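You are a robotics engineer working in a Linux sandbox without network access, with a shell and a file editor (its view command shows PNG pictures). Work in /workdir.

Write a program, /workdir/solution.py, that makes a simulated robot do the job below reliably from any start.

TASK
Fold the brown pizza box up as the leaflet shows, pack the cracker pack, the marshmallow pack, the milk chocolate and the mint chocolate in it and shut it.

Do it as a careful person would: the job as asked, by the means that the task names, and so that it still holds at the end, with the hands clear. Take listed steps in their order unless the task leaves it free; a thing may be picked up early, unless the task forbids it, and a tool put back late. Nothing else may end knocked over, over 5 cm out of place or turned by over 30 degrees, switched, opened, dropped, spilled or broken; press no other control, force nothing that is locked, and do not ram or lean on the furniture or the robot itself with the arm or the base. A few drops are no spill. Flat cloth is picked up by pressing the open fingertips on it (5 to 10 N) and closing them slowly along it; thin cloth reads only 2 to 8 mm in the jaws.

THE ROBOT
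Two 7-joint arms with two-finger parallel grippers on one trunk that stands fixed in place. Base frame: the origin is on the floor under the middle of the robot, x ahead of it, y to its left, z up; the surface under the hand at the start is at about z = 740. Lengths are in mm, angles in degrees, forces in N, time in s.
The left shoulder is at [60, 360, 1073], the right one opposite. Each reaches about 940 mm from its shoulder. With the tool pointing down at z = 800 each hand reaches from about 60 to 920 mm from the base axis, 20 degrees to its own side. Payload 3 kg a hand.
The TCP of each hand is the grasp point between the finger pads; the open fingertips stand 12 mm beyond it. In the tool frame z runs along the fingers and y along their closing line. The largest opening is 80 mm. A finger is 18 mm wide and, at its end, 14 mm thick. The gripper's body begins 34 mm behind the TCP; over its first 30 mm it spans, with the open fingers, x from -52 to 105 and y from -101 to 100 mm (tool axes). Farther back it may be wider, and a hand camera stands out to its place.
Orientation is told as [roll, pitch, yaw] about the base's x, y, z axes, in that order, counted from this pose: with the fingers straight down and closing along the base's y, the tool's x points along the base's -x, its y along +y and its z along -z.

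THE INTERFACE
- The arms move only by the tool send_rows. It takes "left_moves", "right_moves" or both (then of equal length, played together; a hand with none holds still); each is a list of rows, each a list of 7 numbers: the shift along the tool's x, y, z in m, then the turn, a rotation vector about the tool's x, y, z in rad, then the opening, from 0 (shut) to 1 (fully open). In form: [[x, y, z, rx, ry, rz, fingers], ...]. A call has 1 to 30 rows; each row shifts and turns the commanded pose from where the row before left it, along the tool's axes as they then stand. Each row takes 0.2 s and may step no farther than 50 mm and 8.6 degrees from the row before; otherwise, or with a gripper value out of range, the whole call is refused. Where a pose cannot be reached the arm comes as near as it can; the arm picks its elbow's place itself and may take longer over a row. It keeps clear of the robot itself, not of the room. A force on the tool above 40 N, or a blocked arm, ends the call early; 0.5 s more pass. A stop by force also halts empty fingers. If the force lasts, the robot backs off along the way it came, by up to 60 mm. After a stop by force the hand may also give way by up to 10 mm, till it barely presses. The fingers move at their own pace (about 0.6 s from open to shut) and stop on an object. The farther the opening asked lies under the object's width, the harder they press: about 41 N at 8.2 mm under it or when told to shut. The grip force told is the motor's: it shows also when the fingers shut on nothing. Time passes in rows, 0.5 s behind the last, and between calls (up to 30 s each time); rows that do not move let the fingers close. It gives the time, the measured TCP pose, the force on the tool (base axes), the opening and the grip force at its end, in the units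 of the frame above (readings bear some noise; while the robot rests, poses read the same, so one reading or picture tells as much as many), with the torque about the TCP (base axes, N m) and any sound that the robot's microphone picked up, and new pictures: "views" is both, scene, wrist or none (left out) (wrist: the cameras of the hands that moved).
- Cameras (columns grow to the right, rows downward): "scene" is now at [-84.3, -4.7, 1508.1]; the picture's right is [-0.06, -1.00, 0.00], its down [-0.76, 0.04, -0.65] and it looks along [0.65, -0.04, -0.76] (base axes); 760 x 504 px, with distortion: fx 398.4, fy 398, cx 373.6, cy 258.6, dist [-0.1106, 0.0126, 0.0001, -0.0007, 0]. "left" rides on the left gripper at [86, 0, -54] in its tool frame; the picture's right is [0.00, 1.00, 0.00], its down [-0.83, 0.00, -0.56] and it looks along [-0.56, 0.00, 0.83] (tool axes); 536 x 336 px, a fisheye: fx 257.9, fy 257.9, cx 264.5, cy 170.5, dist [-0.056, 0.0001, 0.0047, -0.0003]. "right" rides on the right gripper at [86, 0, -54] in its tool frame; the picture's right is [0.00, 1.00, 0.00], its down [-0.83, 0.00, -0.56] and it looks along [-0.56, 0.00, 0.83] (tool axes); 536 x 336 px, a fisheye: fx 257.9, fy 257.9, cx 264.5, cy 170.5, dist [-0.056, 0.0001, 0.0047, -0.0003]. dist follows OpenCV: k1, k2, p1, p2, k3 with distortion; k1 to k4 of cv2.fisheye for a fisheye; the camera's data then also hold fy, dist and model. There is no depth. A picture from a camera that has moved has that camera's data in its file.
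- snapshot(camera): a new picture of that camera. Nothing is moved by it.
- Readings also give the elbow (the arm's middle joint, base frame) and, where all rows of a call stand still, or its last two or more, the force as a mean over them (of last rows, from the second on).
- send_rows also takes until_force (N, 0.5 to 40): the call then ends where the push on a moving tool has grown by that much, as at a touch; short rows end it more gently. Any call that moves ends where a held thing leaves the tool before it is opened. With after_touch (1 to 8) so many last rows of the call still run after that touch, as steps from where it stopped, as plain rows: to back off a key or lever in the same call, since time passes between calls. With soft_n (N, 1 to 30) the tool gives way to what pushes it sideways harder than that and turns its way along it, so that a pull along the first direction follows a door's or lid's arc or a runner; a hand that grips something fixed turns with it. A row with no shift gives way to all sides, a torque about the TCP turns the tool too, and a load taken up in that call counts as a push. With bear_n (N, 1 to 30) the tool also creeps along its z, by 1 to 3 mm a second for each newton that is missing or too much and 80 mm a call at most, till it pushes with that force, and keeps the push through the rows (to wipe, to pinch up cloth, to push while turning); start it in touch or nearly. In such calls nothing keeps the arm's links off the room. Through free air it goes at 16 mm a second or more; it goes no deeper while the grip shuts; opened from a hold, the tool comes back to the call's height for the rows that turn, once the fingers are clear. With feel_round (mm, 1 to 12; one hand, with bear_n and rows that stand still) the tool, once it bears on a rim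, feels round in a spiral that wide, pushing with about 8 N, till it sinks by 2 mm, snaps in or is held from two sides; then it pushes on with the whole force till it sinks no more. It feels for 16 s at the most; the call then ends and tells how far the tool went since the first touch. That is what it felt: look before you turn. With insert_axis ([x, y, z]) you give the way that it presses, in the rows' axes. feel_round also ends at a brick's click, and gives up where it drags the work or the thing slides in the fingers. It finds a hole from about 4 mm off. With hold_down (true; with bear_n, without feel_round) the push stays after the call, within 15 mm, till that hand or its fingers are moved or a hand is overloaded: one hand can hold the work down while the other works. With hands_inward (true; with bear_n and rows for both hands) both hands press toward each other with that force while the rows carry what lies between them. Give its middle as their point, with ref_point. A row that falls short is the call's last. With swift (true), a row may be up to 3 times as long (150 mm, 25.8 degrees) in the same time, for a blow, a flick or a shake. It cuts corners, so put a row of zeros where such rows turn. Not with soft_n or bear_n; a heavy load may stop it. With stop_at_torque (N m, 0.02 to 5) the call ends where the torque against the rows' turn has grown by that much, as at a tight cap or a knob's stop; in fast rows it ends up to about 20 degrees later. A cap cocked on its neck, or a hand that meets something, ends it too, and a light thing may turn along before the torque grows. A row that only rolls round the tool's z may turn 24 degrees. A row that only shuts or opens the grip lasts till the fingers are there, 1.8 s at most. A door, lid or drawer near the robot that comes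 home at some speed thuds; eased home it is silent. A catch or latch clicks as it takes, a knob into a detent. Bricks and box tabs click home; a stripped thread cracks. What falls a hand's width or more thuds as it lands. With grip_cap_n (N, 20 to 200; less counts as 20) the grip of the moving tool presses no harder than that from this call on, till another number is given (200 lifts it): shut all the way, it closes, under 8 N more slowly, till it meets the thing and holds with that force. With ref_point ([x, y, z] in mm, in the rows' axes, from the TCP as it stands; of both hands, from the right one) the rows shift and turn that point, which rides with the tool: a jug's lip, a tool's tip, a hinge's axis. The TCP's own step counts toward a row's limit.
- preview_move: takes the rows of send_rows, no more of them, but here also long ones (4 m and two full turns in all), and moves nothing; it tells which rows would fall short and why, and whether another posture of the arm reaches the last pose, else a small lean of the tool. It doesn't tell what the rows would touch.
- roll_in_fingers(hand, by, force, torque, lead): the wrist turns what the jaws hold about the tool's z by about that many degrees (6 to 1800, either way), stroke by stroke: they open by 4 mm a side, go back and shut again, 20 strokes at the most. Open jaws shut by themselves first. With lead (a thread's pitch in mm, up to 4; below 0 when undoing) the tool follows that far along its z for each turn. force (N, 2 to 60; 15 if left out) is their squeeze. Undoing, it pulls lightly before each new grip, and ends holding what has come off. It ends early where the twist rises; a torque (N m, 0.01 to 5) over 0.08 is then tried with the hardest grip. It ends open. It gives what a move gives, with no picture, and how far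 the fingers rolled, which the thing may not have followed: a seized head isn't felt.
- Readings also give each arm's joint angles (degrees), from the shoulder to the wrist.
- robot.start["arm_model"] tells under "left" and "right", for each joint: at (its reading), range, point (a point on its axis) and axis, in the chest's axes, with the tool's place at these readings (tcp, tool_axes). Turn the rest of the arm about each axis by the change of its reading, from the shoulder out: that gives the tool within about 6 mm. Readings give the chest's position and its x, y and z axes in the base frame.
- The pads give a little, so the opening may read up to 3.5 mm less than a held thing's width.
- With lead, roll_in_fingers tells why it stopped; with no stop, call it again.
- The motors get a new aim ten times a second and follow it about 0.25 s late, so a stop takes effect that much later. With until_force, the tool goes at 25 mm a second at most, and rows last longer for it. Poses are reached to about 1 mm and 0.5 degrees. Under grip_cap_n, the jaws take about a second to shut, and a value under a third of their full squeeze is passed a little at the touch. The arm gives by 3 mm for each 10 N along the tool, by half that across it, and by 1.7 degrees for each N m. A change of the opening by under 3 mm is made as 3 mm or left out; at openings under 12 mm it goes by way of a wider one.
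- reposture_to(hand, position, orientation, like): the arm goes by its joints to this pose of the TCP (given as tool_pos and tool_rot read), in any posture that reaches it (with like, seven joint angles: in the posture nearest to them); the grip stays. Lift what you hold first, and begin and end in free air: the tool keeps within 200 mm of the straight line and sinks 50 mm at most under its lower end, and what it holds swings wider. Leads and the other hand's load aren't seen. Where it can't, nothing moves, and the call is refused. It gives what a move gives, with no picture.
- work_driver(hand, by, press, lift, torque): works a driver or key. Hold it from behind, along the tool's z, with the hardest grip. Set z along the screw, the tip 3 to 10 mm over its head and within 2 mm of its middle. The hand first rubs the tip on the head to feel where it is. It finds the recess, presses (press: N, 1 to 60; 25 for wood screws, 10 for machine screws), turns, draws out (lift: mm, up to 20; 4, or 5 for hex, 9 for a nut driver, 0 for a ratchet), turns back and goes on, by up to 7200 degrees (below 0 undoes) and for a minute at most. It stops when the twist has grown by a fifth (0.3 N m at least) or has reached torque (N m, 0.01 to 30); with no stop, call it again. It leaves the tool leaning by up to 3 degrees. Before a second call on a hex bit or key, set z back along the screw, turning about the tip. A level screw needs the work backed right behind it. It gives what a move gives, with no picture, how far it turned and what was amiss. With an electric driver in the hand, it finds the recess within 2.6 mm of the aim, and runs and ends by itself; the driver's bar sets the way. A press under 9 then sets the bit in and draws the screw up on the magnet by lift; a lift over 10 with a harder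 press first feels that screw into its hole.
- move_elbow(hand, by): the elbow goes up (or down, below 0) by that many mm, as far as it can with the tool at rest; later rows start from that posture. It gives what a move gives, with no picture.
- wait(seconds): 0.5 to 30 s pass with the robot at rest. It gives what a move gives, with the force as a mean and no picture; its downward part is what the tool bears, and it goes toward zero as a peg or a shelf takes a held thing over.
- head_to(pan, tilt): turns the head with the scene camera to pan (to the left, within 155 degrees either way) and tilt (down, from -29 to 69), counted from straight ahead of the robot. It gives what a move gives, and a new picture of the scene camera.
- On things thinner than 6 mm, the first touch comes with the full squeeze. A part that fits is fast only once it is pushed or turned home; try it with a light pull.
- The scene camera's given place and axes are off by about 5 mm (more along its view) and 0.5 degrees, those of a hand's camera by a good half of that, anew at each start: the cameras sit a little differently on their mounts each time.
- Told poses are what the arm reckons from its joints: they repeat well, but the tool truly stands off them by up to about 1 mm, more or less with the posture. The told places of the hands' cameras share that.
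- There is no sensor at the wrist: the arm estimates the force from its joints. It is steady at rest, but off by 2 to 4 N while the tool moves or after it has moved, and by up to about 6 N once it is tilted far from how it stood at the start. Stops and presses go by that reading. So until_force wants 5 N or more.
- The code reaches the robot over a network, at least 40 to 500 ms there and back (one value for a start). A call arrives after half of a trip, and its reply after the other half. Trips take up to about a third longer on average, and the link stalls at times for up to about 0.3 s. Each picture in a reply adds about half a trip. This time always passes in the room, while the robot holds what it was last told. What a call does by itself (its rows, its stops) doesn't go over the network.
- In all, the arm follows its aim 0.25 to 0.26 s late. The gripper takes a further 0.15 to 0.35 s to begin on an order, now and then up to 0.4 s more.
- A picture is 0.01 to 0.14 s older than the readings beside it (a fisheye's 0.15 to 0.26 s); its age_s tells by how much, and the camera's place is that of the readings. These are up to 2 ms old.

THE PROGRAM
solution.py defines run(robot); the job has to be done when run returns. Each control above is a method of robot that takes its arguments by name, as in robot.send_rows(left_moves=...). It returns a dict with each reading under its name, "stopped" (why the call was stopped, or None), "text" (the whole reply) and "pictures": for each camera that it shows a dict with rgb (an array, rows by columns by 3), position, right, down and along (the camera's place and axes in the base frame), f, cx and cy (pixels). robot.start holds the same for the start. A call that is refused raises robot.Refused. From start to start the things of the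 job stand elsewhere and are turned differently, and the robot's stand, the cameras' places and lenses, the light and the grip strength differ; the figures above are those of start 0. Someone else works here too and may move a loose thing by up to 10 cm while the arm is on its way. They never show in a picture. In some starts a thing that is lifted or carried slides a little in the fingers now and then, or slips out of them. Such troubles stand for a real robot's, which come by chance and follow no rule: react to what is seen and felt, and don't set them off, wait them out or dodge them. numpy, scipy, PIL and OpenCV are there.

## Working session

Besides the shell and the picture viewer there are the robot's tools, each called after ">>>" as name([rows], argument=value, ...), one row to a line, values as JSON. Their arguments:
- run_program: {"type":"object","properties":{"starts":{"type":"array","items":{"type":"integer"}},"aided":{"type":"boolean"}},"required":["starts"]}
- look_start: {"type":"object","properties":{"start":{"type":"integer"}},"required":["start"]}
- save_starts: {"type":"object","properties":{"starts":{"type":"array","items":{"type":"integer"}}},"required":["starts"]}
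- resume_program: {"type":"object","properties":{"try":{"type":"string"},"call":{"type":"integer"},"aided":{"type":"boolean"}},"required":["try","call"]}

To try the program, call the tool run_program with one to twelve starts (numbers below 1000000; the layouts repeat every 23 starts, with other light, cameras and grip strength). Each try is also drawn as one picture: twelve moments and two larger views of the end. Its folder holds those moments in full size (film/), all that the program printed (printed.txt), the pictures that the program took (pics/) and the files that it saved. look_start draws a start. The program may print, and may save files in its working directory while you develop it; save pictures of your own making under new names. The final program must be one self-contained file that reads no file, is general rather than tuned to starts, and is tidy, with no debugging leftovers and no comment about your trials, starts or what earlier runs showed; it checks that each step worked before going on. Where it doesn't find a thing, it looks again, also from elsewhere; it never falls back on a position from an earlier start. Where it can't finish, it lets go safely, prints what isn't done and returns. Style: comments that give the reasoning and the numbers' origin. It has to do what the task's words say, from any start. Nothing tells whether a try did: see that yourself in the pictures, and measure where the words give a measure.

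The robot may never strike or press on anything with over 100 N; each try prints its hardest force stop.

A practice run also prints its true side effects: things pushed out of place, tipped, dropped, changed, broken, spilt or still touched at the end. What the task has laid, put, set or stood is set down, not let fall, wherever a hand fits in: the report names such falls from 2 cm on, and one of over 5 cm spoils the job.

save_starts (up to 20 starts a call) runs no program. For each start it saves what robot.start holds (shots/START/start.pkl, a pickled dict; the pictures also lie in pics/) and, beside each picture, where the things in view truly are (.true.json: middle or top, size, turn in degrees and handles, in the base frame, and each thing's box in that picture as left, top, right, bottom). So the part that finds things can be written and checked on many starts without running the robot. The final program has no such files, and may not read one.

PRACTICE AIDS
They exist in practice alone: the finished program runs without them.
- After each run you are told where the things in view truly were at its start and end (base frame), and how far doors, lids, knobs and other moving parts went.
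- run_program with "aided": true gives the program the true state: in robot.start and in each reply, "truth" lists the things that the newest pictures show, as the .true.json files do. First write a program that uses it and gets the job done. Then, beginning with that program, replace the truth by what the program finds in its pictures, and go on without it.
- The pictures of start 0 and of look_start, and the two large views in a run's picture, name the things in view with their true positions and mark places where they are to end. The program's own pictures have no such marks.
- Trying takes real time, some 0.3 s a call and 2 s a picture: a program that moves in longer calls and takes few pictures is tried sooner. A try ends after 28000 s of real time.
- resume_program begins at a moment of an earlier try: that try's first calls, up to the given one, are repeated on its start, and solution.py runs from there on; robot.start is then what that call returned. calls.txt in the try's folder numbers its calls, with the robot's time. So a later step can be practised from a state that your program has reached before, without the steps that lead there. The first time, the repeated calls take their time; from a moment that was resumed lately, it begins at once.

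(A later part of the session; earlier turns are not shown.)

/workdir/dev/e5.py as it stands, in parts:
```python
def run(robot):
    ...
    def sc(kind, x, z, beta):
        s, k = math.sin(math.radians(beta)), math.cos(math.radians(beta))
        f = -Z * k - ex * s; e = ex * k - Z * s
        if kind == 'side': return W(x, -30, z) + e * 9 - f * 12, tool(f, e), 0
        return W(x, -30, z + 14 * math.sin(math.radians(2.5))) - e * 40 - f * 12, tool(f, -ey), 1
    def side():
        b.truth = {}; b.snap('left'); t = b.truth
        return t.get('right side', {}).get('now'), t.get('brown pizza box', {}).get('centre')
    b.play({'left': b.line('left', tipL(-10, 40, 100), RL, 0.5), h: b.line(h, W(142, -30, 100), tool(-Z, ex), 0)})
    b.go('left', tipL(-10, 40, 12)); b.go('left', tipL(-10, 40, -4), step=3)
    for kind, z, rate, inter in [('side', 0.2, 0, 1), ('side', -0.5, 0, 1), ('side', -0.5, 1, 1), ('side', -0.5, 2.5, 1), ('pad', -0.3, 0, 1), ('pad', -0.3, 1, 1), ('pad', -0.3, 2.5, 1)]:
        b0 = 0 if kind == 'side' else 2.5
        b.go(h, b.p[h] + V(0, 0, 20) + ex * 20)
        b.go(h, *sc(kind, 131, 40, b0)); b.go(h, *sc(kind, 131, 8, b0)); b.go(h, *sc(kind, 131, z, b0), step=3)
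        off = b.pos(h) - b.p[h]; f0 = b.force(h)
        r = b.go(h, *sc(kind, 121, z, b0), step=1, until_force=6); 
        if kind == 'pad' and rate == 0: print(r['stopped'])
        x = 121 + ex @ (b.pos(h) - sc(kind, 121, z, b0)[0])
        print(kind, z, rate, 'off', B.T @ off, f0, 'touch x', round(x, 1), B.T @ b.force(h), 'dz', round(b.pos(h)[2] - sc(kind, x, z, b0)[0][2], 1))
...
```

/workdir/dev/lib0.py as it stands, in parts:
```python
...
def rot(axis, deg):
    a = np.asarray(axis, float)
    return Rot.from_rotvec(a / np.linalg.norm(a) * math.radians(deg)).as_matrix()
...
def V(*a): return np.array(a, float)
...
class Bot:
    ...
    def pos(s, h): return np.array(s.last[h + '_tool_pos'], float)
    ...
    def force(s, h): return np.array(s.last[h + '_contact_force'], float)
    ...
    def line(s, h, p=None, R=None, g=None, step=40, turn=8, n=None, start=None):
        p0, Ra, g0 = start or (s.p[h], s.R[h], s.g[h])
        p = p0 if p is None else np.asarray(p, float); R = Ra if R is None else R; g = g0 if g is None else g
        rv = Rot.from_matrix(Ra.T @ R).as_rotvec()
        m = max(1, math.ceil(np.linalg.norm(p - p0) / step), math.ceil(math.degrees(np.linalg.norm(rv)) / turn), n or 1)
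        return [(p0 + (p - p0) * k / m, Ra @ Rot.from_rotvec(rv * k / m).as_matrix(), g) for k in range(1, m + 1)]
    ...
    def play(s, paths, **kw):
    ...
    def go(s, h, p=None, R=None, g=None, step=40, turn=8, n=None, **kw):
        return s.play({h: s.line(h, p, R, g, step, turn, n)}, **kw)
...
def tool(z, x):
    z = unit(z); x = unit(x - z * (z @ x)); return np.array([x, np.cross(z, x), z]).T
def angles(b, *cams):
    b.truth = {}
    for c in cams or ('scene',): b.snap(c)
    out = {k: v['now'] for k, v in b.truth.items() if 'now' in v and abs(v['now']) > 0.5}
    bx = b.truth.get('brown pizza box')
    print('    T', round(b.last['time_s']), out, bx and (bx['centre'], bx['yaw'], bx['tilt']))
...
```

```bash
cd /workdir/dev
python3 - <<'EOF'
s=open('e5.py').read()
a=s.index("    for kind, z, rate")
s=s[:a]+"""    def settle(p, R, g):
        for i in range(3):
            e = p - b.pos(h)
            if abs(e[2]) < 0.25: break
            b.go(h, b.p[h] + e, n=2)
        b.p[h] = p.copy()
    for kind, z, rate, inter in [('pad', 0.6, 0, 2.5), ('side', 0.6, 0, 2.5), ('pad', 0.6, 1.5, 2.5), ('side', 0.6, 1.5, 2.5)]:
        b0 = 0 if kind == 'side' else 2.5
        b.go(h, b.p[h] + V(0, 0, 20) + ex * 20)
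        b.go(h, *sc(kind, 131, 40, b0)); b.go(h, *sc(kind, 131, 8, b0)); b.go(h, *sc(kind, 130, z, b0), step=1.5); settle(*sc(kind, 130, z, b0))
        x = 126.5 + ex @ (np.array(side()[1]) - c) - inter
        r = b.go(h, *sc(kind, x, z, b0), step=0.7)
        print(kind, z, rate, round(x, 1), 'off', B.T @ (b.pos(h) - b.p[h]), B.T @ b.force(h))
        L = x - 79
        for t0, t1 in ((0, 3), (3, 6), (6, 12), (12, 20), (20, 30)):
            b.play({h: [sc(kind, 79 + L * math.cos(math.radians(t)), z + L * math.sin(math.radians(t)), b0 + min(rate * t, 22)) for t in np.linspace(t0, t1, 7)[1:]]})
            s = side(); print('   ', t1, s, B.T @ b.force(h), B.T @ (b.pos(h) - b.p[h]))
            if s[0] is not None and s[0] < 1 and t1 > 3: break
        else:
            b.go(h, b.p[h] + ex * 20, step=5); print('   rest', side())
            if side()[0] > 3: return
"""
open('e5.py','w').write(s)
EOF
cat lib0.py e5.py > ../solution.py
```

```text
(no output)
```

>>> run_program(starts=[17], aided=true)

```text
start 17: the program ran to its end; ended at 78 s after 66 calls; force stops 0; side effects: smores is still touched; picture: runs/011_start17/film.png
truly, at the start (base frame, mm): brown pizza box middle [447.0, -141.0, 741.0], turned -92.0 degrees; cracker pack middle [753.0, 64.0, 751.0], turned 23.0 degrees; brown pizza box inside top [449.0, -141.0, 743.0], turned -92.0 degrees; marshmallow pack middle [484.0, 157.0, 752.0], turned -56.0 degrees; milk chocolate middle [607.0, 43.0, 748.0], turned -151.0 degrees; mint chocolate middle [442.0, 52.0, 748.0], turned -12.0 degrees; brown pizza box right side middle [443.0, -244.0, 741.0], turned to 0.0 degrees (shut 90.0, open 0.0); brown pizza box right back ear middle [550.0, -248.0, 741.0], turned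 to 0.0 degrees (shut 90.0, open 0.0); brown pizza box back wall middle [555.0, -145.0, 741.0], turned to -0.0 degrees (shut 90.0, open 0.0); brown pizza box right front ear middle [333.0, -239.0, 741.0], turned to -0.0 degrees (shut 90.0, open 0.0); brown pizza box front wall middle [339.0, -136.0, 741.0], turned to -0.0 degrees (shut 90.0, open 0.0); brown pizza box right lid wing middle [657.0, -243.0, 741.0], turned to 0.0 degrees (shut 90.0, open 0.0); brown pizza box wall top middle [311.0, -135.0, 741.0], turned to -0.0 degrees (shut 90.0, open 0.0); brown pizza box left side middle [451.0, -38.0, 741.0], turned to 0.0 degrees (shut 90.0, open 0.0); brown pizza box lid middle [658.0, -150.0, 741.0], turned to 0.0 degrees (shut 90.0, open 0.0); brown pizza box inner wall middle [285.0, -134.0, 741.0], turned to -0.0 degrees (shut 90.0, open 0.0)
truly, at the end (base frame, mm): brown pizza box middle [448.0, -138.0, 741.0], turned -94.0 degrees; cracker pack middle [753.0, 64.0, 751.0], turned 23.0 degrees; brown pizza box inside top [450.0, -139.0, 743.0], turned -94.0 degrees; marshmallow pack middle [484.0, 157.0, 752.0], turned -56.0 degrees; milk chocolate middle [607.0, 43.0, 748.0], turned -151.0 degrees; mint chocolate middle [442.0, 52.0, 748.0], turned -12.0 degrees; brown pizza box right side middle [441.0, -241.0, 741.0], turned to 0.0 degrees (shut 90.0, open 0.0); brown pizza box back wall middle [556.0, -145.0, 741.0], turned to 0.1 degrees (shut 90.0, open 0.0); brown pizza box right front ear middle [332.0, -234.0, 742.0], turned to -0.0 degrees (shut 90.0, open 0.0); brown pizza box left side middle [454.0, -36.0, 742.0], turned to 0.1 degrees (shut 90.0, open 0.0); brown pizza box left back ear middle [562.0, -42.0, 742.0], turned to 0.1 degrees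 (shut 90.0, open 0.0); brown pizza box right back ear middle [549.0, -248.0, 741.0], turned to 0.0 degrees (shut 90.0, open 0.0); brown pizza box front wall middle [340.0, -132.0, 741.0], turned to -0.0 degrees (shut 90.0, open 0.0); brown pizza box lid middle [659.0, -152.0, 742.0], turned to -0.1 degrees (shut 90.0, open 0.0); brown pizza box left front ear middle [345.0, -29.0, 742.0], turned to -0.0 degrees (shut 90.0, open 0.0); brown pizza box wall top middle [313.0, -130.0, 741.0], turned to -0.0 degrees (shut 90.0, open 0.0)
truly, parts that move: brown pizza box right side turns from 90 (shut) to 0 (open) degrees: 0 at the start, 0 to 8.6 on the way, 0 at the end; brown pizza box right back ear turns from 90 (shut) to 0 (open) degrees: 0 at the start, 0 to 0.1 on the way, 0 at the end; brown pizza box back wall turns from 90 (shut) to 0 (open) degrees: -0 at the start, -0 to 0.1 on the way, 0.1 at the end; brown pizza box right front ear turns from 90 (shut) to 0 (open) degrees: -0 at the start, -0 to -0 on the way, -0 at the end; brown pizza box front wall turns from 90 (shut) to 0 (open) degrees: -0 at the start, -0 to -0 on the way, -0 at the end; brown pizza box right lid wing turns from 90 (shut) to 0 (open) degrees: 0 at the start, 0 to 0 on the way, 0 at the end; brown pizza box wall top turns from 90 (shut) to 0 (open) degrees: -0 at the start, -0 to -0 on the way, -0 at the end; brown pizza box left side turns from 90 (shut) to 0 (open) degrees: 0 at the start, 0 to 0.1 on the way, 0.1 at the end
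pad 0.6 0 123.7 off [ 2.3 -0.2  0.1] [ 6.   1.3 -1.6]
    3 (2.6, [447.0, -141.0, 741.0]) [ 3.9  1.9 -2.3] [ 2.3 -0.4 -0.2]
    6 (1.3, [447.0, -141.0, 741.0]) [ 0.2  0.3 -1. ] [ 0.8 -0.1  0.8]
    12 (1.3, [447.0, -141.0, 741.0]) [ 0.4 -0.1 -0.1] [ 0.9 -0.6  0.8]
    20 (1.3, [447.0, -141.0, 741.0]) [-1.  -0.  -0.8] [ 1.  -0.4  1. ]
    30 (1.3, [447.0, -141.0, 741.0]) [-0.2  0.1 -1.1] [ 0.3 -0.5  0.5]
   rest (1.3, [447.0, -141.0, 741.0])
side 0.6 0 123.7 off [ 2.4  0.1 -0.2] [ 6.   0.3 -0.4]
    3 (3.4, [447.0, -141.0, 741.0]) [ 6.   0.7 -1.6] [ 2.  -0.1 -0.6]
    6 (5.6, [447.0, -140.0, 741.0]) [ 5.3  1.  -1.7] [ 2.  -0.5 -0.8]
    12 (8.6, [447.0, -140.0, 741.0]) [ 5.5 -0.8 -1.6] [ 1.9 -0.6 -0.5]
    20 (0.0, [447.0, -140.0, 741.0]) [-0.3 -0.  -1. ] [ 0.4 -0.5 -0.4]
pad 0.6 1.5 122.7 off [ 2.5  0.1 -0.1] [ 8.4 -0.6 -0.1]
    3 (2.8, [448.0, -139.0, 741.0]) [ 5.9 -3.  -1.9] [ 1.4 -0.4 -0.1]
    6 (5.3, [448.0, -139.0, 741.0]) [ 7.3 -0.2 -2.9] [ 1.5 -0.6  0.1]
    12 (0.6, [448.0, -139.0, 741.0]) [ 0.6 -1.3 -2.3] [-0.5 -0.4  0.3]
side 0.6 1.5 121.7 off [ 2.4 -0.4 -0.2] [ 9.  -0.9 -0.2]
    3 (2.6, [448.0, -139.0, 741.0]) [ 6.1 -1.4 -2.5] [ 1.6 -0.6 -0.4]
    6 (4.6, [448.0, -139.0, 741.0]) [ 5.9 -2.9 -1.7] [ 1.6 -0.5 -1. ]
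    12 (8.6, [448.0, -138.0, 741.0]) [ 9.3 -1.  -3.1] [ 1.7 -0.1 -0.2]
    20 (0.0, [448.0, -138.0, 741.0]) [ 2.3 -0.3 -0.4] [-0.8 -0.2 -0.3]
```

```bash
cd /workdir/dev
cat > e6.py <<'EOF'
def run(robot):
    b = Bot(robot); HH = ('left', 'right')
    c = V(447.5, -141.3, 740); B = rot(Z, -92.3); ex, ey = B[:, 0], B[:, 1]
    W = lambda x, y, z: c + B @ V(x, y, z)
    def sc(h, x, z, beta):
        n = ex if h == 'right' else -ex
        s, k = math.sin(math.radians(beta)), math.cos(math.radians(beta))
        f = -Z * k - n * s; e = n * k - Z * s
        return W(0, 25, z) + n * x + e * 9 - f * 12, tool(f, e), 0
    def both(x, z, beta, **k):
        n = max(len(b.line(h, *sc(h, x, z, beta), **k)) for h in HH)
        return b.play({h: b.line(h, *sc(h, x, z, beta), n=n, step=99) for h in HH})
    def rep(t):
        print(t, *[(B.T @ b.force(h), B.T @ (b.pos(h) - b.p[h])) for h in HH]); angles(b, 'left')
    both(131, 60, 0); both(131, 8, 0); both(130, 0.6, 0, step=1.5)
    both(124.5, 0.6, 0, step=0.7); rep('in')
    both(124.5, 9, 0, step=1.5); rep('up')
    both(122, 10, 0, step=1); rep(122)
    both(119, 13, 0, step=1); rep(119)
    both(115, 20, 0, step=1.5); rep(115)
    both(110, 26, 0, step=1.5); rep(110)
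    both(100, 30, 0, step=2); rep(100)
    both(115, 30, 0, step=4); rep('back')
    both(85, 30, 0, step=3); rep(85)
    both(110, 30, 0, step=4); rep('back')
    both(85, 30, 15, step=3); both(72, 30, 15, step=3); rep(72)
    both(110, 30, 15, step=4); rep('back')
    both(60, 30, 15, step=3); rep(60)
    both(110, 30, 15, step=4); rep('back')
    robot.wait(seconds=20); angles(b, 'scene')
EOF
cat lib0.py e6.py > ../solution.py
```

```text
(no output)
```

>>> run_program(starts=[17], aided=true)

```text
start 17: the program ran to its end; ended at 59 s after 34 calls; force stops 1, the hardest at 40 N; side effects: none; picture: runs/012_start17/film.png
truly, at the start (base frame, mm): brown pizza box middle [447.0, -141.0, 741.0], turned -92.0 degrees; cracker pack middle [753.0, 64.0, 751.0], turned 23.0 degrees; brown pizza box inside top [449.0, -141.0, 743.0], turned -92.0 degrees; marshmallow pack middle [484.0, 157.0, 752.0], turned -56.0 degrees; milk chocolate middle [607.0, 43.0, 748.0], turned -151.0 degrees; mint chocolate middle [442.0, 52.0, 748.0], turned -12.0 degrees; brown pizza box right side middle [443.0, -244.0, 741.0], turned to 0.0 degrees (shut 90.0, open 0.0); brown pizza box right back ear middle [550.0, -248.0, 741.0], turned to 0.0 degrees (shut 90.0, open 0.0); brown pizza box back wall middle [555.0, -145.0, 741.0], turned to -0.0 degrees (shut 90.0, open 0.0); brown pizza box right front ear middle [333.0, -239.0, 741.0], turned to -0.0 degrees (shut 90.0, open 0.0); brown pizza box front wall middle [339.0, -136.0, 741.0], turned to -0.0 degrees (shut 90.0, open 0.0); brown pizza box right lid wing middle [657.0, -243.0, 741.0], turned to 0.0 degrees (shut 90.0, open 0.0); brown pizza box wall top middle [311.0, -135.0, 741.0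], turned to -0.0 degrees (shut 90.0, open 0.0); brown pizza box left side middle [451.0, -38.0, 741.0], turned to 0.0 degrees (shut 90.0, open 0.0); brown pizza box lid middle [658.0, -150.0, 741.0], turned to 0.0 degrees (shut 90.0, open 0.0); brown pizza box inner wall middle [285.0, -134.0, 741.0], turned to -0.0 degrees (shut 90.0, open 0.0)
truly, at the end (base frame, mm): brown pizza box middle [448.0, -140.0, 741.0], turned -93.0 degrees; cracker pack middle [753.0, 64.0, 751.0], turned 23.0 degrees; brown pizza box inside top [450.0, -140.0, 743.0], turned -93.0 degrees; marshmallow pack middle [484.0, 157.0, 752.0], turned -56.0 degrees; milk chocolate middle [607.0, 43.0, 748.0], turned -151.0 degrees; mint chocolate middle [442.0, 52.0, 748.0], turned -12.0 degrees; brown pizza box left side middle [453.0, -39.0, 750.0], turned to 20.5 degrees (shut 90.0, open 0.0); brown pizza box right side middle [443.0, -242.0, 749.0], turned to 18.8 degrees (shut 90.0, open 0.0); brown pizza box right back ear middle [551.0, -247.0, 749.0], turned to 0.0 degrees (shut 90.0, open 0.0); brown pizza box left back ear middle [560.0, -44.0, 750.0], turned to 0.0 degrees (shut 90.0, open 0.0); brown pizza box left front ear middle [343.0, -34.0, 750.0], turned to 0.0 degrees (shut 90.0, open 0.0); brown pizza box right front ear middle [333.0, -237.0, 749.0], turned to -0.0 degrees (shut 90.0, open 0.0); brown pizza box back wall middle [556.0, -146.0, 742.0], turned to 0.1 degrees (shut 90.0, open 0.0); brown pizza box front wall middle [340.0, -135.0, 741.0], turned to -0.0 degrees (shut 90.0, open 0.0); brown pizza box right lid wing middle [658.0, -244.0, 742.0], turned to 0.0 degrees (shut 90.0, open 0.0); brown pizza box left lid wing middle [666.0, -58.0, 742.0], turned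 to 0.1 degrees (shut 90.0, open 0.0)
truly, parts that move: brown pizza box right side turns from 90 (shut) to 0 (open) degrees: 0 at the start, 0 to 35.6 on the way, 18.8 at the end; brown pizza box right back ear turns from 90 (shut) to 0 (open) degrees: 0 at the start, 0 to 0 on the way, 0 at the end; brown pizza box back wall turns from 90 (shut) to 0 (open) degrees: -0 at the start, -1.3 to 0.1 on the way, 0.1 at the end; brown pizza box right front ear turns from 90 (shut) to 0 (open) degrees: -0 at the start, -0 to -0 on the way, -0 at the end; brown pizza box front wall turns from 90 (shut) to 0 (open) degrees: -0 at the start, -0 to -0 on the way, -0 at the end; brown pizza box right lid wing turns from 90 (shut) to 0 (open) degrees: 0 at the start, 0 to 0 on the way, 0 at the end; brown pizza box wall top turns from 90 (shut) to 0 (open) degrees: -0 at the start, -0 to -0 on the way, -0 at the end; brown pizza box left side turns from 90 (shut) to 0 (open) degrees: 0 at the start, 0 to 35.1 on the way, 20.5 at the end
.0, 0)
122 (array([-13.8,  -0.9,  -0.4]), array([-4.7,  1.1, -0.9])) (array([13. , -1.7, -0.7]), array([ 4.2, -0.7, -1.1]))
    T 11 {'back wall': -1.2} ([447.0, -141.0, 750.0], -93.0, 0)
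119 (array([-19.8,   0.1,   0.6]), array([-8.4,  1.2, -2.6])) (array([18.5, -1.6, -1.2]), array([ 6.4, -0.5, -0.9]))
    T 13 {'back wall': -1.3} ([447.0, -140.0, 752.0], -93.0, 1)
115 (array([-30. ,   0.1,  -0.2]), array([-12.6,   1.9,  -4. ])) (array([28.6,  0. , -0.5]), array([10. , -0.3, -1.6]))
    T 15 {'back wall': -1.3} ([448.0, -140.0, 758.0], -93.0, 1)
110 (array([-25.1,  -1. ,  10.9]), array([-9.1,  2. ,  2.4])) (array([22. , -1.8,  8.2]), array([ 6.7, -0.1,  3. ]))
    T 16 {'left side': 35.1, 'right side': 35.6} ([448.0, -140.0, 741.0], -93.0, 0)
   STOP row 6 (left hand): F passed its limit at 40 N (); the commanded pose is now the measured one
100 (array([-0.9, -0.4,  1.1]), array([0., 0., 0.])) (array([ 0.8, -0.4, -0.4]), array([0., 0., 0.]))
    T 18 {'left side': 20.5, 'right side': 18.8} ([448.0, -140.0, 741.0], -93.0, 0)
back (array([-1. , -1. ,  0.2]), array([ 0.2, -0.7,  1.2])) (array([ 0.9, -0.9,  0.6]), array([0.6, 0. , 0.3]))
    T 19 {'left side': 20.5, 'right side': 18.8} ([448.0, -140.0, 741.0], -93.0, 0)
85 (array([-2.2, -0.5,  1.8]), array([ 0.1, -0.5,  1. ])) (array([-0.4,  0.4, -0.5]), array([0.2, 0.5, 0.6]))
    T 22 {'left side': 20.5, 'right side': 18.8} ([448.0, -140.0, 741.0], -93.0, 0)
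back (array([-0.9, -0.9,  0. ]), array([-0.2, -0.6,  0.8])) (array([-0.2,  0.1, -0.6]), array([0.5, 0.2, 0.3]))
    T 24 {'left side': 20.5, 'right side': 18.8} ([448.0, -140.0, 741.0], -93.0, 0)
72 (array([-1.6, -1.7,  1.1]), array([ 0.2, -0.5,  0.1])) (array([ 0.5,  1.2, -0.7]), array([0.4, 0.1, 0.5]))
    T 28 {'left side': 20.5, 'right side': 18.8} ([448.0, -140.0, 741.0], -93.0, 0)
back (array([-1.1, -1. ,  0.9]), array([-0.7, -0.9,  0.7])) (array([ 0.2, -1.2, -3. ]), array([ 0.4, -0.2,  0.3]))
    T 31 {'left side': 20.5, 'right side': 18.8} ([448.0, -140.0, 741.0], -93.0, 0)
60 (array([-0.8, -0.6,  1.1]), array([-1.2, -1.2, -0.3])) (array([ 1. , -0.4, -1. ]), array([ 0.7,  0.2, -0.4]))
    T 35 {'left side': 20.5, 'right side': 18.8} ([448.0, -140.0, 741.0], -93.0, 0)
back (array([-0.8,  0.6,  1. ]), array([-0.6, -0.5,  0.1])) (array([ 0.6, -0.5, -0.6]), array([ 1.2,  0.2, -0.4]))
    T 38 {'left side': 20.5, 'right side': 18.8} ([448.0, -140.0, 741.0], -93.0, 0)
    T 38 {'left side': 20.5, 'right side': 18.8} ([448.0, -140.0, 741.0], -93.0, 0)
```

```bash
cd /workdir/dev
python3 - <<'EOF'
s=open('e6.py').read()
a=s.index("    def rep(t)")
s=s[:a]+"""    def rep(t):
        print(t, *[x for h in HH for x in (B.T @ b.force(h), B.T @ (b.pos(h) - b.p[h]))], end=''); angles(b, 'left')
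    G = -6
    both(131, 60, G); both(131, 8, G); both(130, 0.6, G, step=1.5)
    both(124.5, 0.6, G, step=0.7); both(124.5, 7, G, step=1.5); rep('up')
    both(122, 8, G, step=1); rep(122)
    for t in (10, 15, 20, 30, 42):
        both(79 + 41 * math.cos(math.radians(t)), 1 + 41 * math.sin(math.radians(t)), G, step=1.5); rep(t)
    both(135, 25, 0, step=4); rep('back')
    both(130, 8, 0, step=4)
    both(120, 10, 0, step=2); rep(120)
    both(110, 20, 0, step=2); rep(110)
    both(100, 26, 0, step=2); rep(100)
    both(85, 28, 0, step=2); rep(85)
    both(120, 30, 0, step=4); rep('back')
    both(140, 100, 0)
    b.go('left', b.p['left'] - ex * 120 + Z * 60)
    h = 'right'
    def pinch(t, r, g):
        s, k = math.sin(math.radians(t)), math.cos(math.radians(t))
        u = ex * k + Z * s
        return W(79, 0, 1.5) + u * r, tool(-u, -ey), g
    b.go(h, *pinch(80, 90, 0.5)); b.go(h, *pinch(80, 32, 0.5), step=8); b.go(h, *pinch(80, 32, 0), n=5); angles(b, h)
    t0 = 80
    for t1 in (100, 110, 110, 115):
        b.play({h: [pinch(t, 32, 0) for t in np.linspace(t0, t1, 8)]}); print(t1, B.T @ b.force(h), b.last['right_moment'], b.last['right_opening'], end=''); angles(b, h)
        t0 = t1 - 15
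        b.play({h: [pinch(t, 32, 0) for t in np.linspace(t1, t0, 4)]}); b.go(h, g=0.3, n=4); angles(b, h)
        robot.wait(seconds=10); angles(b, h); b.go(h, g=0, n=5)
    b.go(h, g=0.3, n=4); b.go(h, *pinch(t0, 90, 0.3))
"""
open('e6.py','w').write(s)
EOF
cat lib0.py e6.py > ../solution.py
```

```text
(no output)
```

>>> run_program(starts=[17], aided=true)

```text
start 17: the program ran to its end; ended at 117 s after 71 calls; force stops 1, the hardest at 40 N; side effects: none; picture: runs/013_start17/film.png
truly, at the start (base frame, mm): brown pizza box middle [447.0, -141.0, 741.0], turned -92.0 degrees; cracker pack middle [753.0, 64.0, 751.0], turned 23.0 degrees; brown pizza box inside top [449.0, -141.0, 743.0], turned -92.0 degrees; marshmallow pack middle [484.0, 157.0, 752.0], turned -56.0 degrees; milk chocolate middle [607.0, 43.0, 748.0], turned -151.0 degrees; mint chocolate middle [442.0, 52.0, 748.0], turned -12.0 degrees; brown pizza box right side middle [443.0, -244.0, 741.0], turned to 0.0 degrees (shut 90.0, open 0.0); brown pizza box right back ear middle [550.0, -248.0, 741.0], turned to 0.0 degrees (shut 90.0, open 0.0); brown pizza box back wall middle [555.0, -145.0, 741.0], turned to -0.0 degrees (shut 90.0, open 0.0); brown pizza box right front ear middle [333.0, -239.0, 741.0], turned to -0.0 degrees (shut 90.0, open 0.0); brown pizza box front wall middle [339.0, -136.0, 741.0], turned to -0.0 degrees (shut 90.0, open 0.0); brown pizza box right lid wing middle [657.0, -243.0, 741.0], turned to 0.0 degrees (shut 90.0, open 0.0); brown pizza box wall top middle [311.0, -135.0, 741.0], turned to -0.0 degrees (shut 90.0, open 0.0); brown pizza box left side middle [451.0, -38.0, 741.0], turned to 0.0 degrees (shut 90.0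, open 0.0); brown pizza box lid middle [658.0, -150.0, 741.0], turned to 0.0 degrees (shut 90.0, open 0.0); brown pizza box inner wall middle [285.0, -134.0, 741.0], turned to -0.0 degrees (shut 90.0, open 0.0)
truly, at the end (base frame, mm): brown pizza box middle [446.0, -142.0, 742.0], turned -93.0 degrees; cracker pack middle [753.0, 64.0, 751.0], turned 23.0 degrees; brown pizza box inside top [448.0, -142.0, 743.0], turned -93.0 degrees; marshmallow pack middle [484.0, 157.0, 752.0], turned -56.0 degrees; milk chocolate middle [607.0, 43.0, 748.0], turned -151.0 degrees; mint chocolate middle [442.0, 52.0, 748.0], turned -12.0 degrees; brown pizza box right side middle [441.0, -243.0, 750.0], turned to 20.2 degrees (shut 90.0, open 0.0); brown pizza box right back ear middle [549.0, -249.0, 750.0], turned to 0.0 degrees (shut 90.0, open 0.0); brown pizza box right front ear middle [332.0, -238.0, 750.0], turned to -0.1 degrees (shut 90.0, open 0.0); brown pizza box back wall middle [555.0, -147.0, 742.0], turned to 0.0 degrees (shut 90.0, open 0.0); brown pizza box front wall middle [338.0, -137.0, 741.0], turned to -0.0 degrees (shut 90.0, open 0.0); brown pizza box wall top middle [311.0, -135.0, 741.0], turned to -0.1 degrees (shut 90.0, open 0.0); brown pizza box left side middle [451.0, -42.0, 753.0], turned to 27.9 degrees (shut 90.0, open 0.0); brown pizza box inner wall middle [284.0, -134.0, 741.0], turned to -0.0 degrees (shut 90.0, open 0.0); brown pizza box left back ear middle [559.0, -47.0, 753.0], turned to 0.0 degrees (shut 90.0, open 0.0); brown pizza box left front ear middle [342.0, -36.0, 753.0], turned to -0.1 degrees (shut 90.0, open 0.0)
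truly, parts that move: brown pizza box right side turns from 90 (shut) to 0 (open) degrees: 0 at the start, 0 to 57.2 on the way, 20.2 at the end; brown pizza box right back ear turns from 90 (shut) to 0 (open) degrees: 0 at the start, 0 to 0 on the way, 0 at the end; brown pizza box back wall turns from 90 (shut) to 0 (open) degrees: -0 at the start, -0.9 to 0.3 on the way, 0 at the end; brown pizza box right front ear turns from 90 (shut) to 0 (open) degrees: -0 at the start, -0.1 to -0 on the way, -0.1 at the end; brown pizza box front wall turns from 90 (shut) to 0 (open) degrees: -0 at the start, -0.3 to -0 on the way, -0 at the end; brown pizza box right lid wing turns from 90 (shut) to 0 (open) degrees: 0 at the start, 0 to 0.1 on the way, 0.1 at the end; brown pizza box wall top turns from 90 (shut) to 0 (open) degrees: -0 at the start, -0.1 to -0 on the way, -0.1 at the end; brown pizza box left side turns from 90 (shut) to 0 (open) degrees: 0 at the start, 0 to 57.9 on the way, 27.9 at the end
4.4} ([447.0, -141.0, 741.0], -93.0, 0)
42 [-21.6  -1.3   9.3] [-7.6  1.4  1.8] [20.2 -3.7  9.3] [ 5.7 -0.9  3.2]    T 18 {'right side': 40.2, 'left side': 37.6} ([447.0, -141.0, 741.0], -93.0, 0)
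back [-0.2 -0.2  1. ] [0.7 0.2 0.4] [ 0.3 -0.6  0.3] [-1.2 -0.3  0.3]    T 20 {'right side': 16.0, 'left side': 14.7} ([447.0, -141.0, 742.0], -92.0, 0)
120 [-14.7  -2.    3.6] [-5.   0.5 -0.7] [13.3  0.3  2.6] [4.2 0.1 0.6]    T 23 {'right side': 18.8, 'left side': 15.6} ([447.0, -141.0, 741.0], -92.0, 0)
110 [-29.9  -4.7  13. ] [-9.5  0.9  1.8] [25.4 -2.9 12.3] [6.7 0.2 4.3]    T 26 {'right side': 38.3, 'left side': 31.7} ([447.0, -141.0, 741.0], -92.0, 0)
100 [-24.5  -7.   26.2] [-5.3  1.4  9.1] [22.2 -5.4 23.9] [5.5 0.  8.7]    T 28 {'right side': 57.1, 'left side': 57.8} ([447.0, -141.0, 741.0], -92.0, 0)
   STOP row 3 (left hand): F passed its limit at 40 N (); the commanded pose is now the measured one
85 [-5.2 -0.9  1.3] [0. 0. 0.] [ 4.4  0.7 -0.6] [0. 0. 0.]    T 29 {'left side': 57.9, 'right side': 57.2} ([451.0, -141.0, 741.0], -93.0, 0)
back [-0.9  1.2  0.8] [ 2.1 -0.5 -0.1] [ 1.2 -1.3 -1.6] [-1.5  0.   0.1]    T 30 {'left side': 36.7, 'right side': 36.8, 'back wall': -0.7} ([448.0, -142.0, 749.0], -93.0, 1)
    T 41 {'right side': 20.2, 'left side': 27.9} ([446.0, -142.0, 742.0], -93.0, 0)
100 [ 0.4 -0.4 -0.5] [0.04, -0.23, 0.01] 0.0    T 44 {'right side': 20.2, 'left side': 27.9} ([446.0, -142.0, 742.0], -93.0, 0)
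    T 47 {'right side': 20.2, 'left side': 27.9} ([446.0, -142.0, 742.0], -93.0, 0)
    T 47 {'right side': 20.2, 'left side': 27.9} ([446.0, -142.0, 742.0], -93.0, 0)
110 [ 1.  -0.7 -0.4] [0.2, -0.05, 0.1] 0.0    T 62 {'right side': 20.2, 'left side': 27.9} ([446.0, -142.0, 742.0], -93.0, 0)
    T 65 {'right side': 20.2, 'left side': 27.9} ([446.0, -142.0, 742.0], -93.0, 0)
    T 65 {'right side': 20.2, 'left side': 27.9} ([446.0, -142.0, 742.0], -93.0, 0)
110 [ 0.2 -0.5  0.2] [0.15, -0.14, 0.0] 0.0    T 80 {'right side': 20.2, 'left side': 27.9} ([446.0, -142.0, 742.0], -93.0, 0)
    T 84 {'right side': 20.2, 'left side': 27.9} ([446.0, -142.0, 742.0], -93.0, 0)
    T 84 {'right side': 20.2, 'left side': 27.9} ([446.0, -142.0, 742.0], -93.0, 0)
115 [ 1.  -1.2  0.9] [0.19, -0.07, 0.05] 0.0    T 98 {'right side': 20.2, 'left side': 27.9} ([446.0, -142.0, 742.0], -93.0, 0)
    T 102 {'right side': 20.2, 'left side': 27.9} ([446.0, -142.0, 742.0], -93.0, 0)
    T 102 {'right side': 20.2, 'left side': 27.9} ([446.0, -142.0, 742.0], -93.0, 0)
```

```bash
cd /workdir; head -c 1900 $(ls -d runs/* | tail -1)/printed.txt
```

```text
up [-9.7  0.1  0.1] [-2.   0.1 -1.7] [ 7.1 -1.  -1. ] [ 2.1 -0.2 -0.7]    T 9 {'back wall': -0.9} ([447.0, -141.0, 747.0], -92.0, 0)
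122 [-14.4  -0.8   0.1] [-4.7  1.2 -2.2] [13.1 -0.8 -0.4] [ 4.4 -1.1 -1.2]    T 11 {'right side': 1.7, 'left side': 1.8, 'back wall': -0.6} ([447.0, -141.0, 746.0], -93.0, 0)
10 [-19.7  -0.5   0.8] [-7.7  1.  -3. ] [18.4 -1.   0.2] [ 6.3 -0.8 -1. ]    T 12 {'right side': 4.4, 'left side': 3.6} ([447.0, -141.0, 744.0], -93.0, 0)
15 [-20.3   0.1   1.1] [-7.8  1.1 -2.6] [19.1 -1.4 -0.9] [ 6.8 -0.4 -1. ]    T 13 {'right side': 8.1, 'left side': 8.1} ([447.0, -141.0, 744.0], -92.0, 1)
20 [-21.5   0.9  -0.3] [-8.2  1.3 -3.4] [19.7 -0.3 -0.9] [ 7.1 -1.  -0.9]    T 14 {'right side': 12.1, 'left side': 12.9} ([447.0, -141.0, 744.0], -93.0, 1)
30 [-21.6   1.3   3.5] [-8.2  1.5 -0.7] [20.8 -1.9  3.6] [ 6.6 -1.1  0.9]    T 16 {'right side': 27.1, 'left side': 24.4} ([447.0, -141.0, 741.0], -93.0, 0)
42 [-21.6  -1.3   9.3] [-7.6  1.4  1.8] [20.2 -3.7  9.3] [ 5.7 -0.9  3.2]    T 18 {'right side': 40.2, 'left side': 37.6} ([447.0, -141.0, 741.0], -93.0, 0)
back [-0.2 -0.2  1. ] [0.7 0.2 0.4] [ 0.3 -0.6  0.3] [-1.2 -0.3  0.3]    T 20 {'right side': 16.0, 'left side': 14.7} ([447.0, -141.0, 742.0], -92.0, 0)
120 [-14.7  -2.    3.6] [-5.   0.5 -0.7] [13.3  0.3  2.6] [4.2 0.1 0.6]    T 23 {'right side': 18.8, 'left side': 15.6} ([447.0, -141.0, 741.0], -92.0, 0)
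110 [-29.9  -4.7  13. ] [-9.5  0.9  1.8] [25.4 -2.9 12.3] [6.7 0.2 4.3]    T 26 {'right side': 38.3, 'left side': 31.7} ([447.0, -141.0, 741.0], -92.0, 0)
100 [-24.5  -7.   26.2] [-5.3  1.4  9.1] [22.2 -5.4 23.9] [5.5 0.  8.7]    T 28 {'right side': 57.1, 'left side': 57.8} ([447.0, -141.0, 741.0], -92.0, 0)
   STOP row 3 (left hand): F passed its limit at 40 N (); the commanded pose is now the measured one
85 [-5.2 -0.9  1.3] [0. 0. 0.] [ 4.4  0.7 -0.6] [0. 0. 0.]    T 29 {'left side': 57.9, 'righ
```

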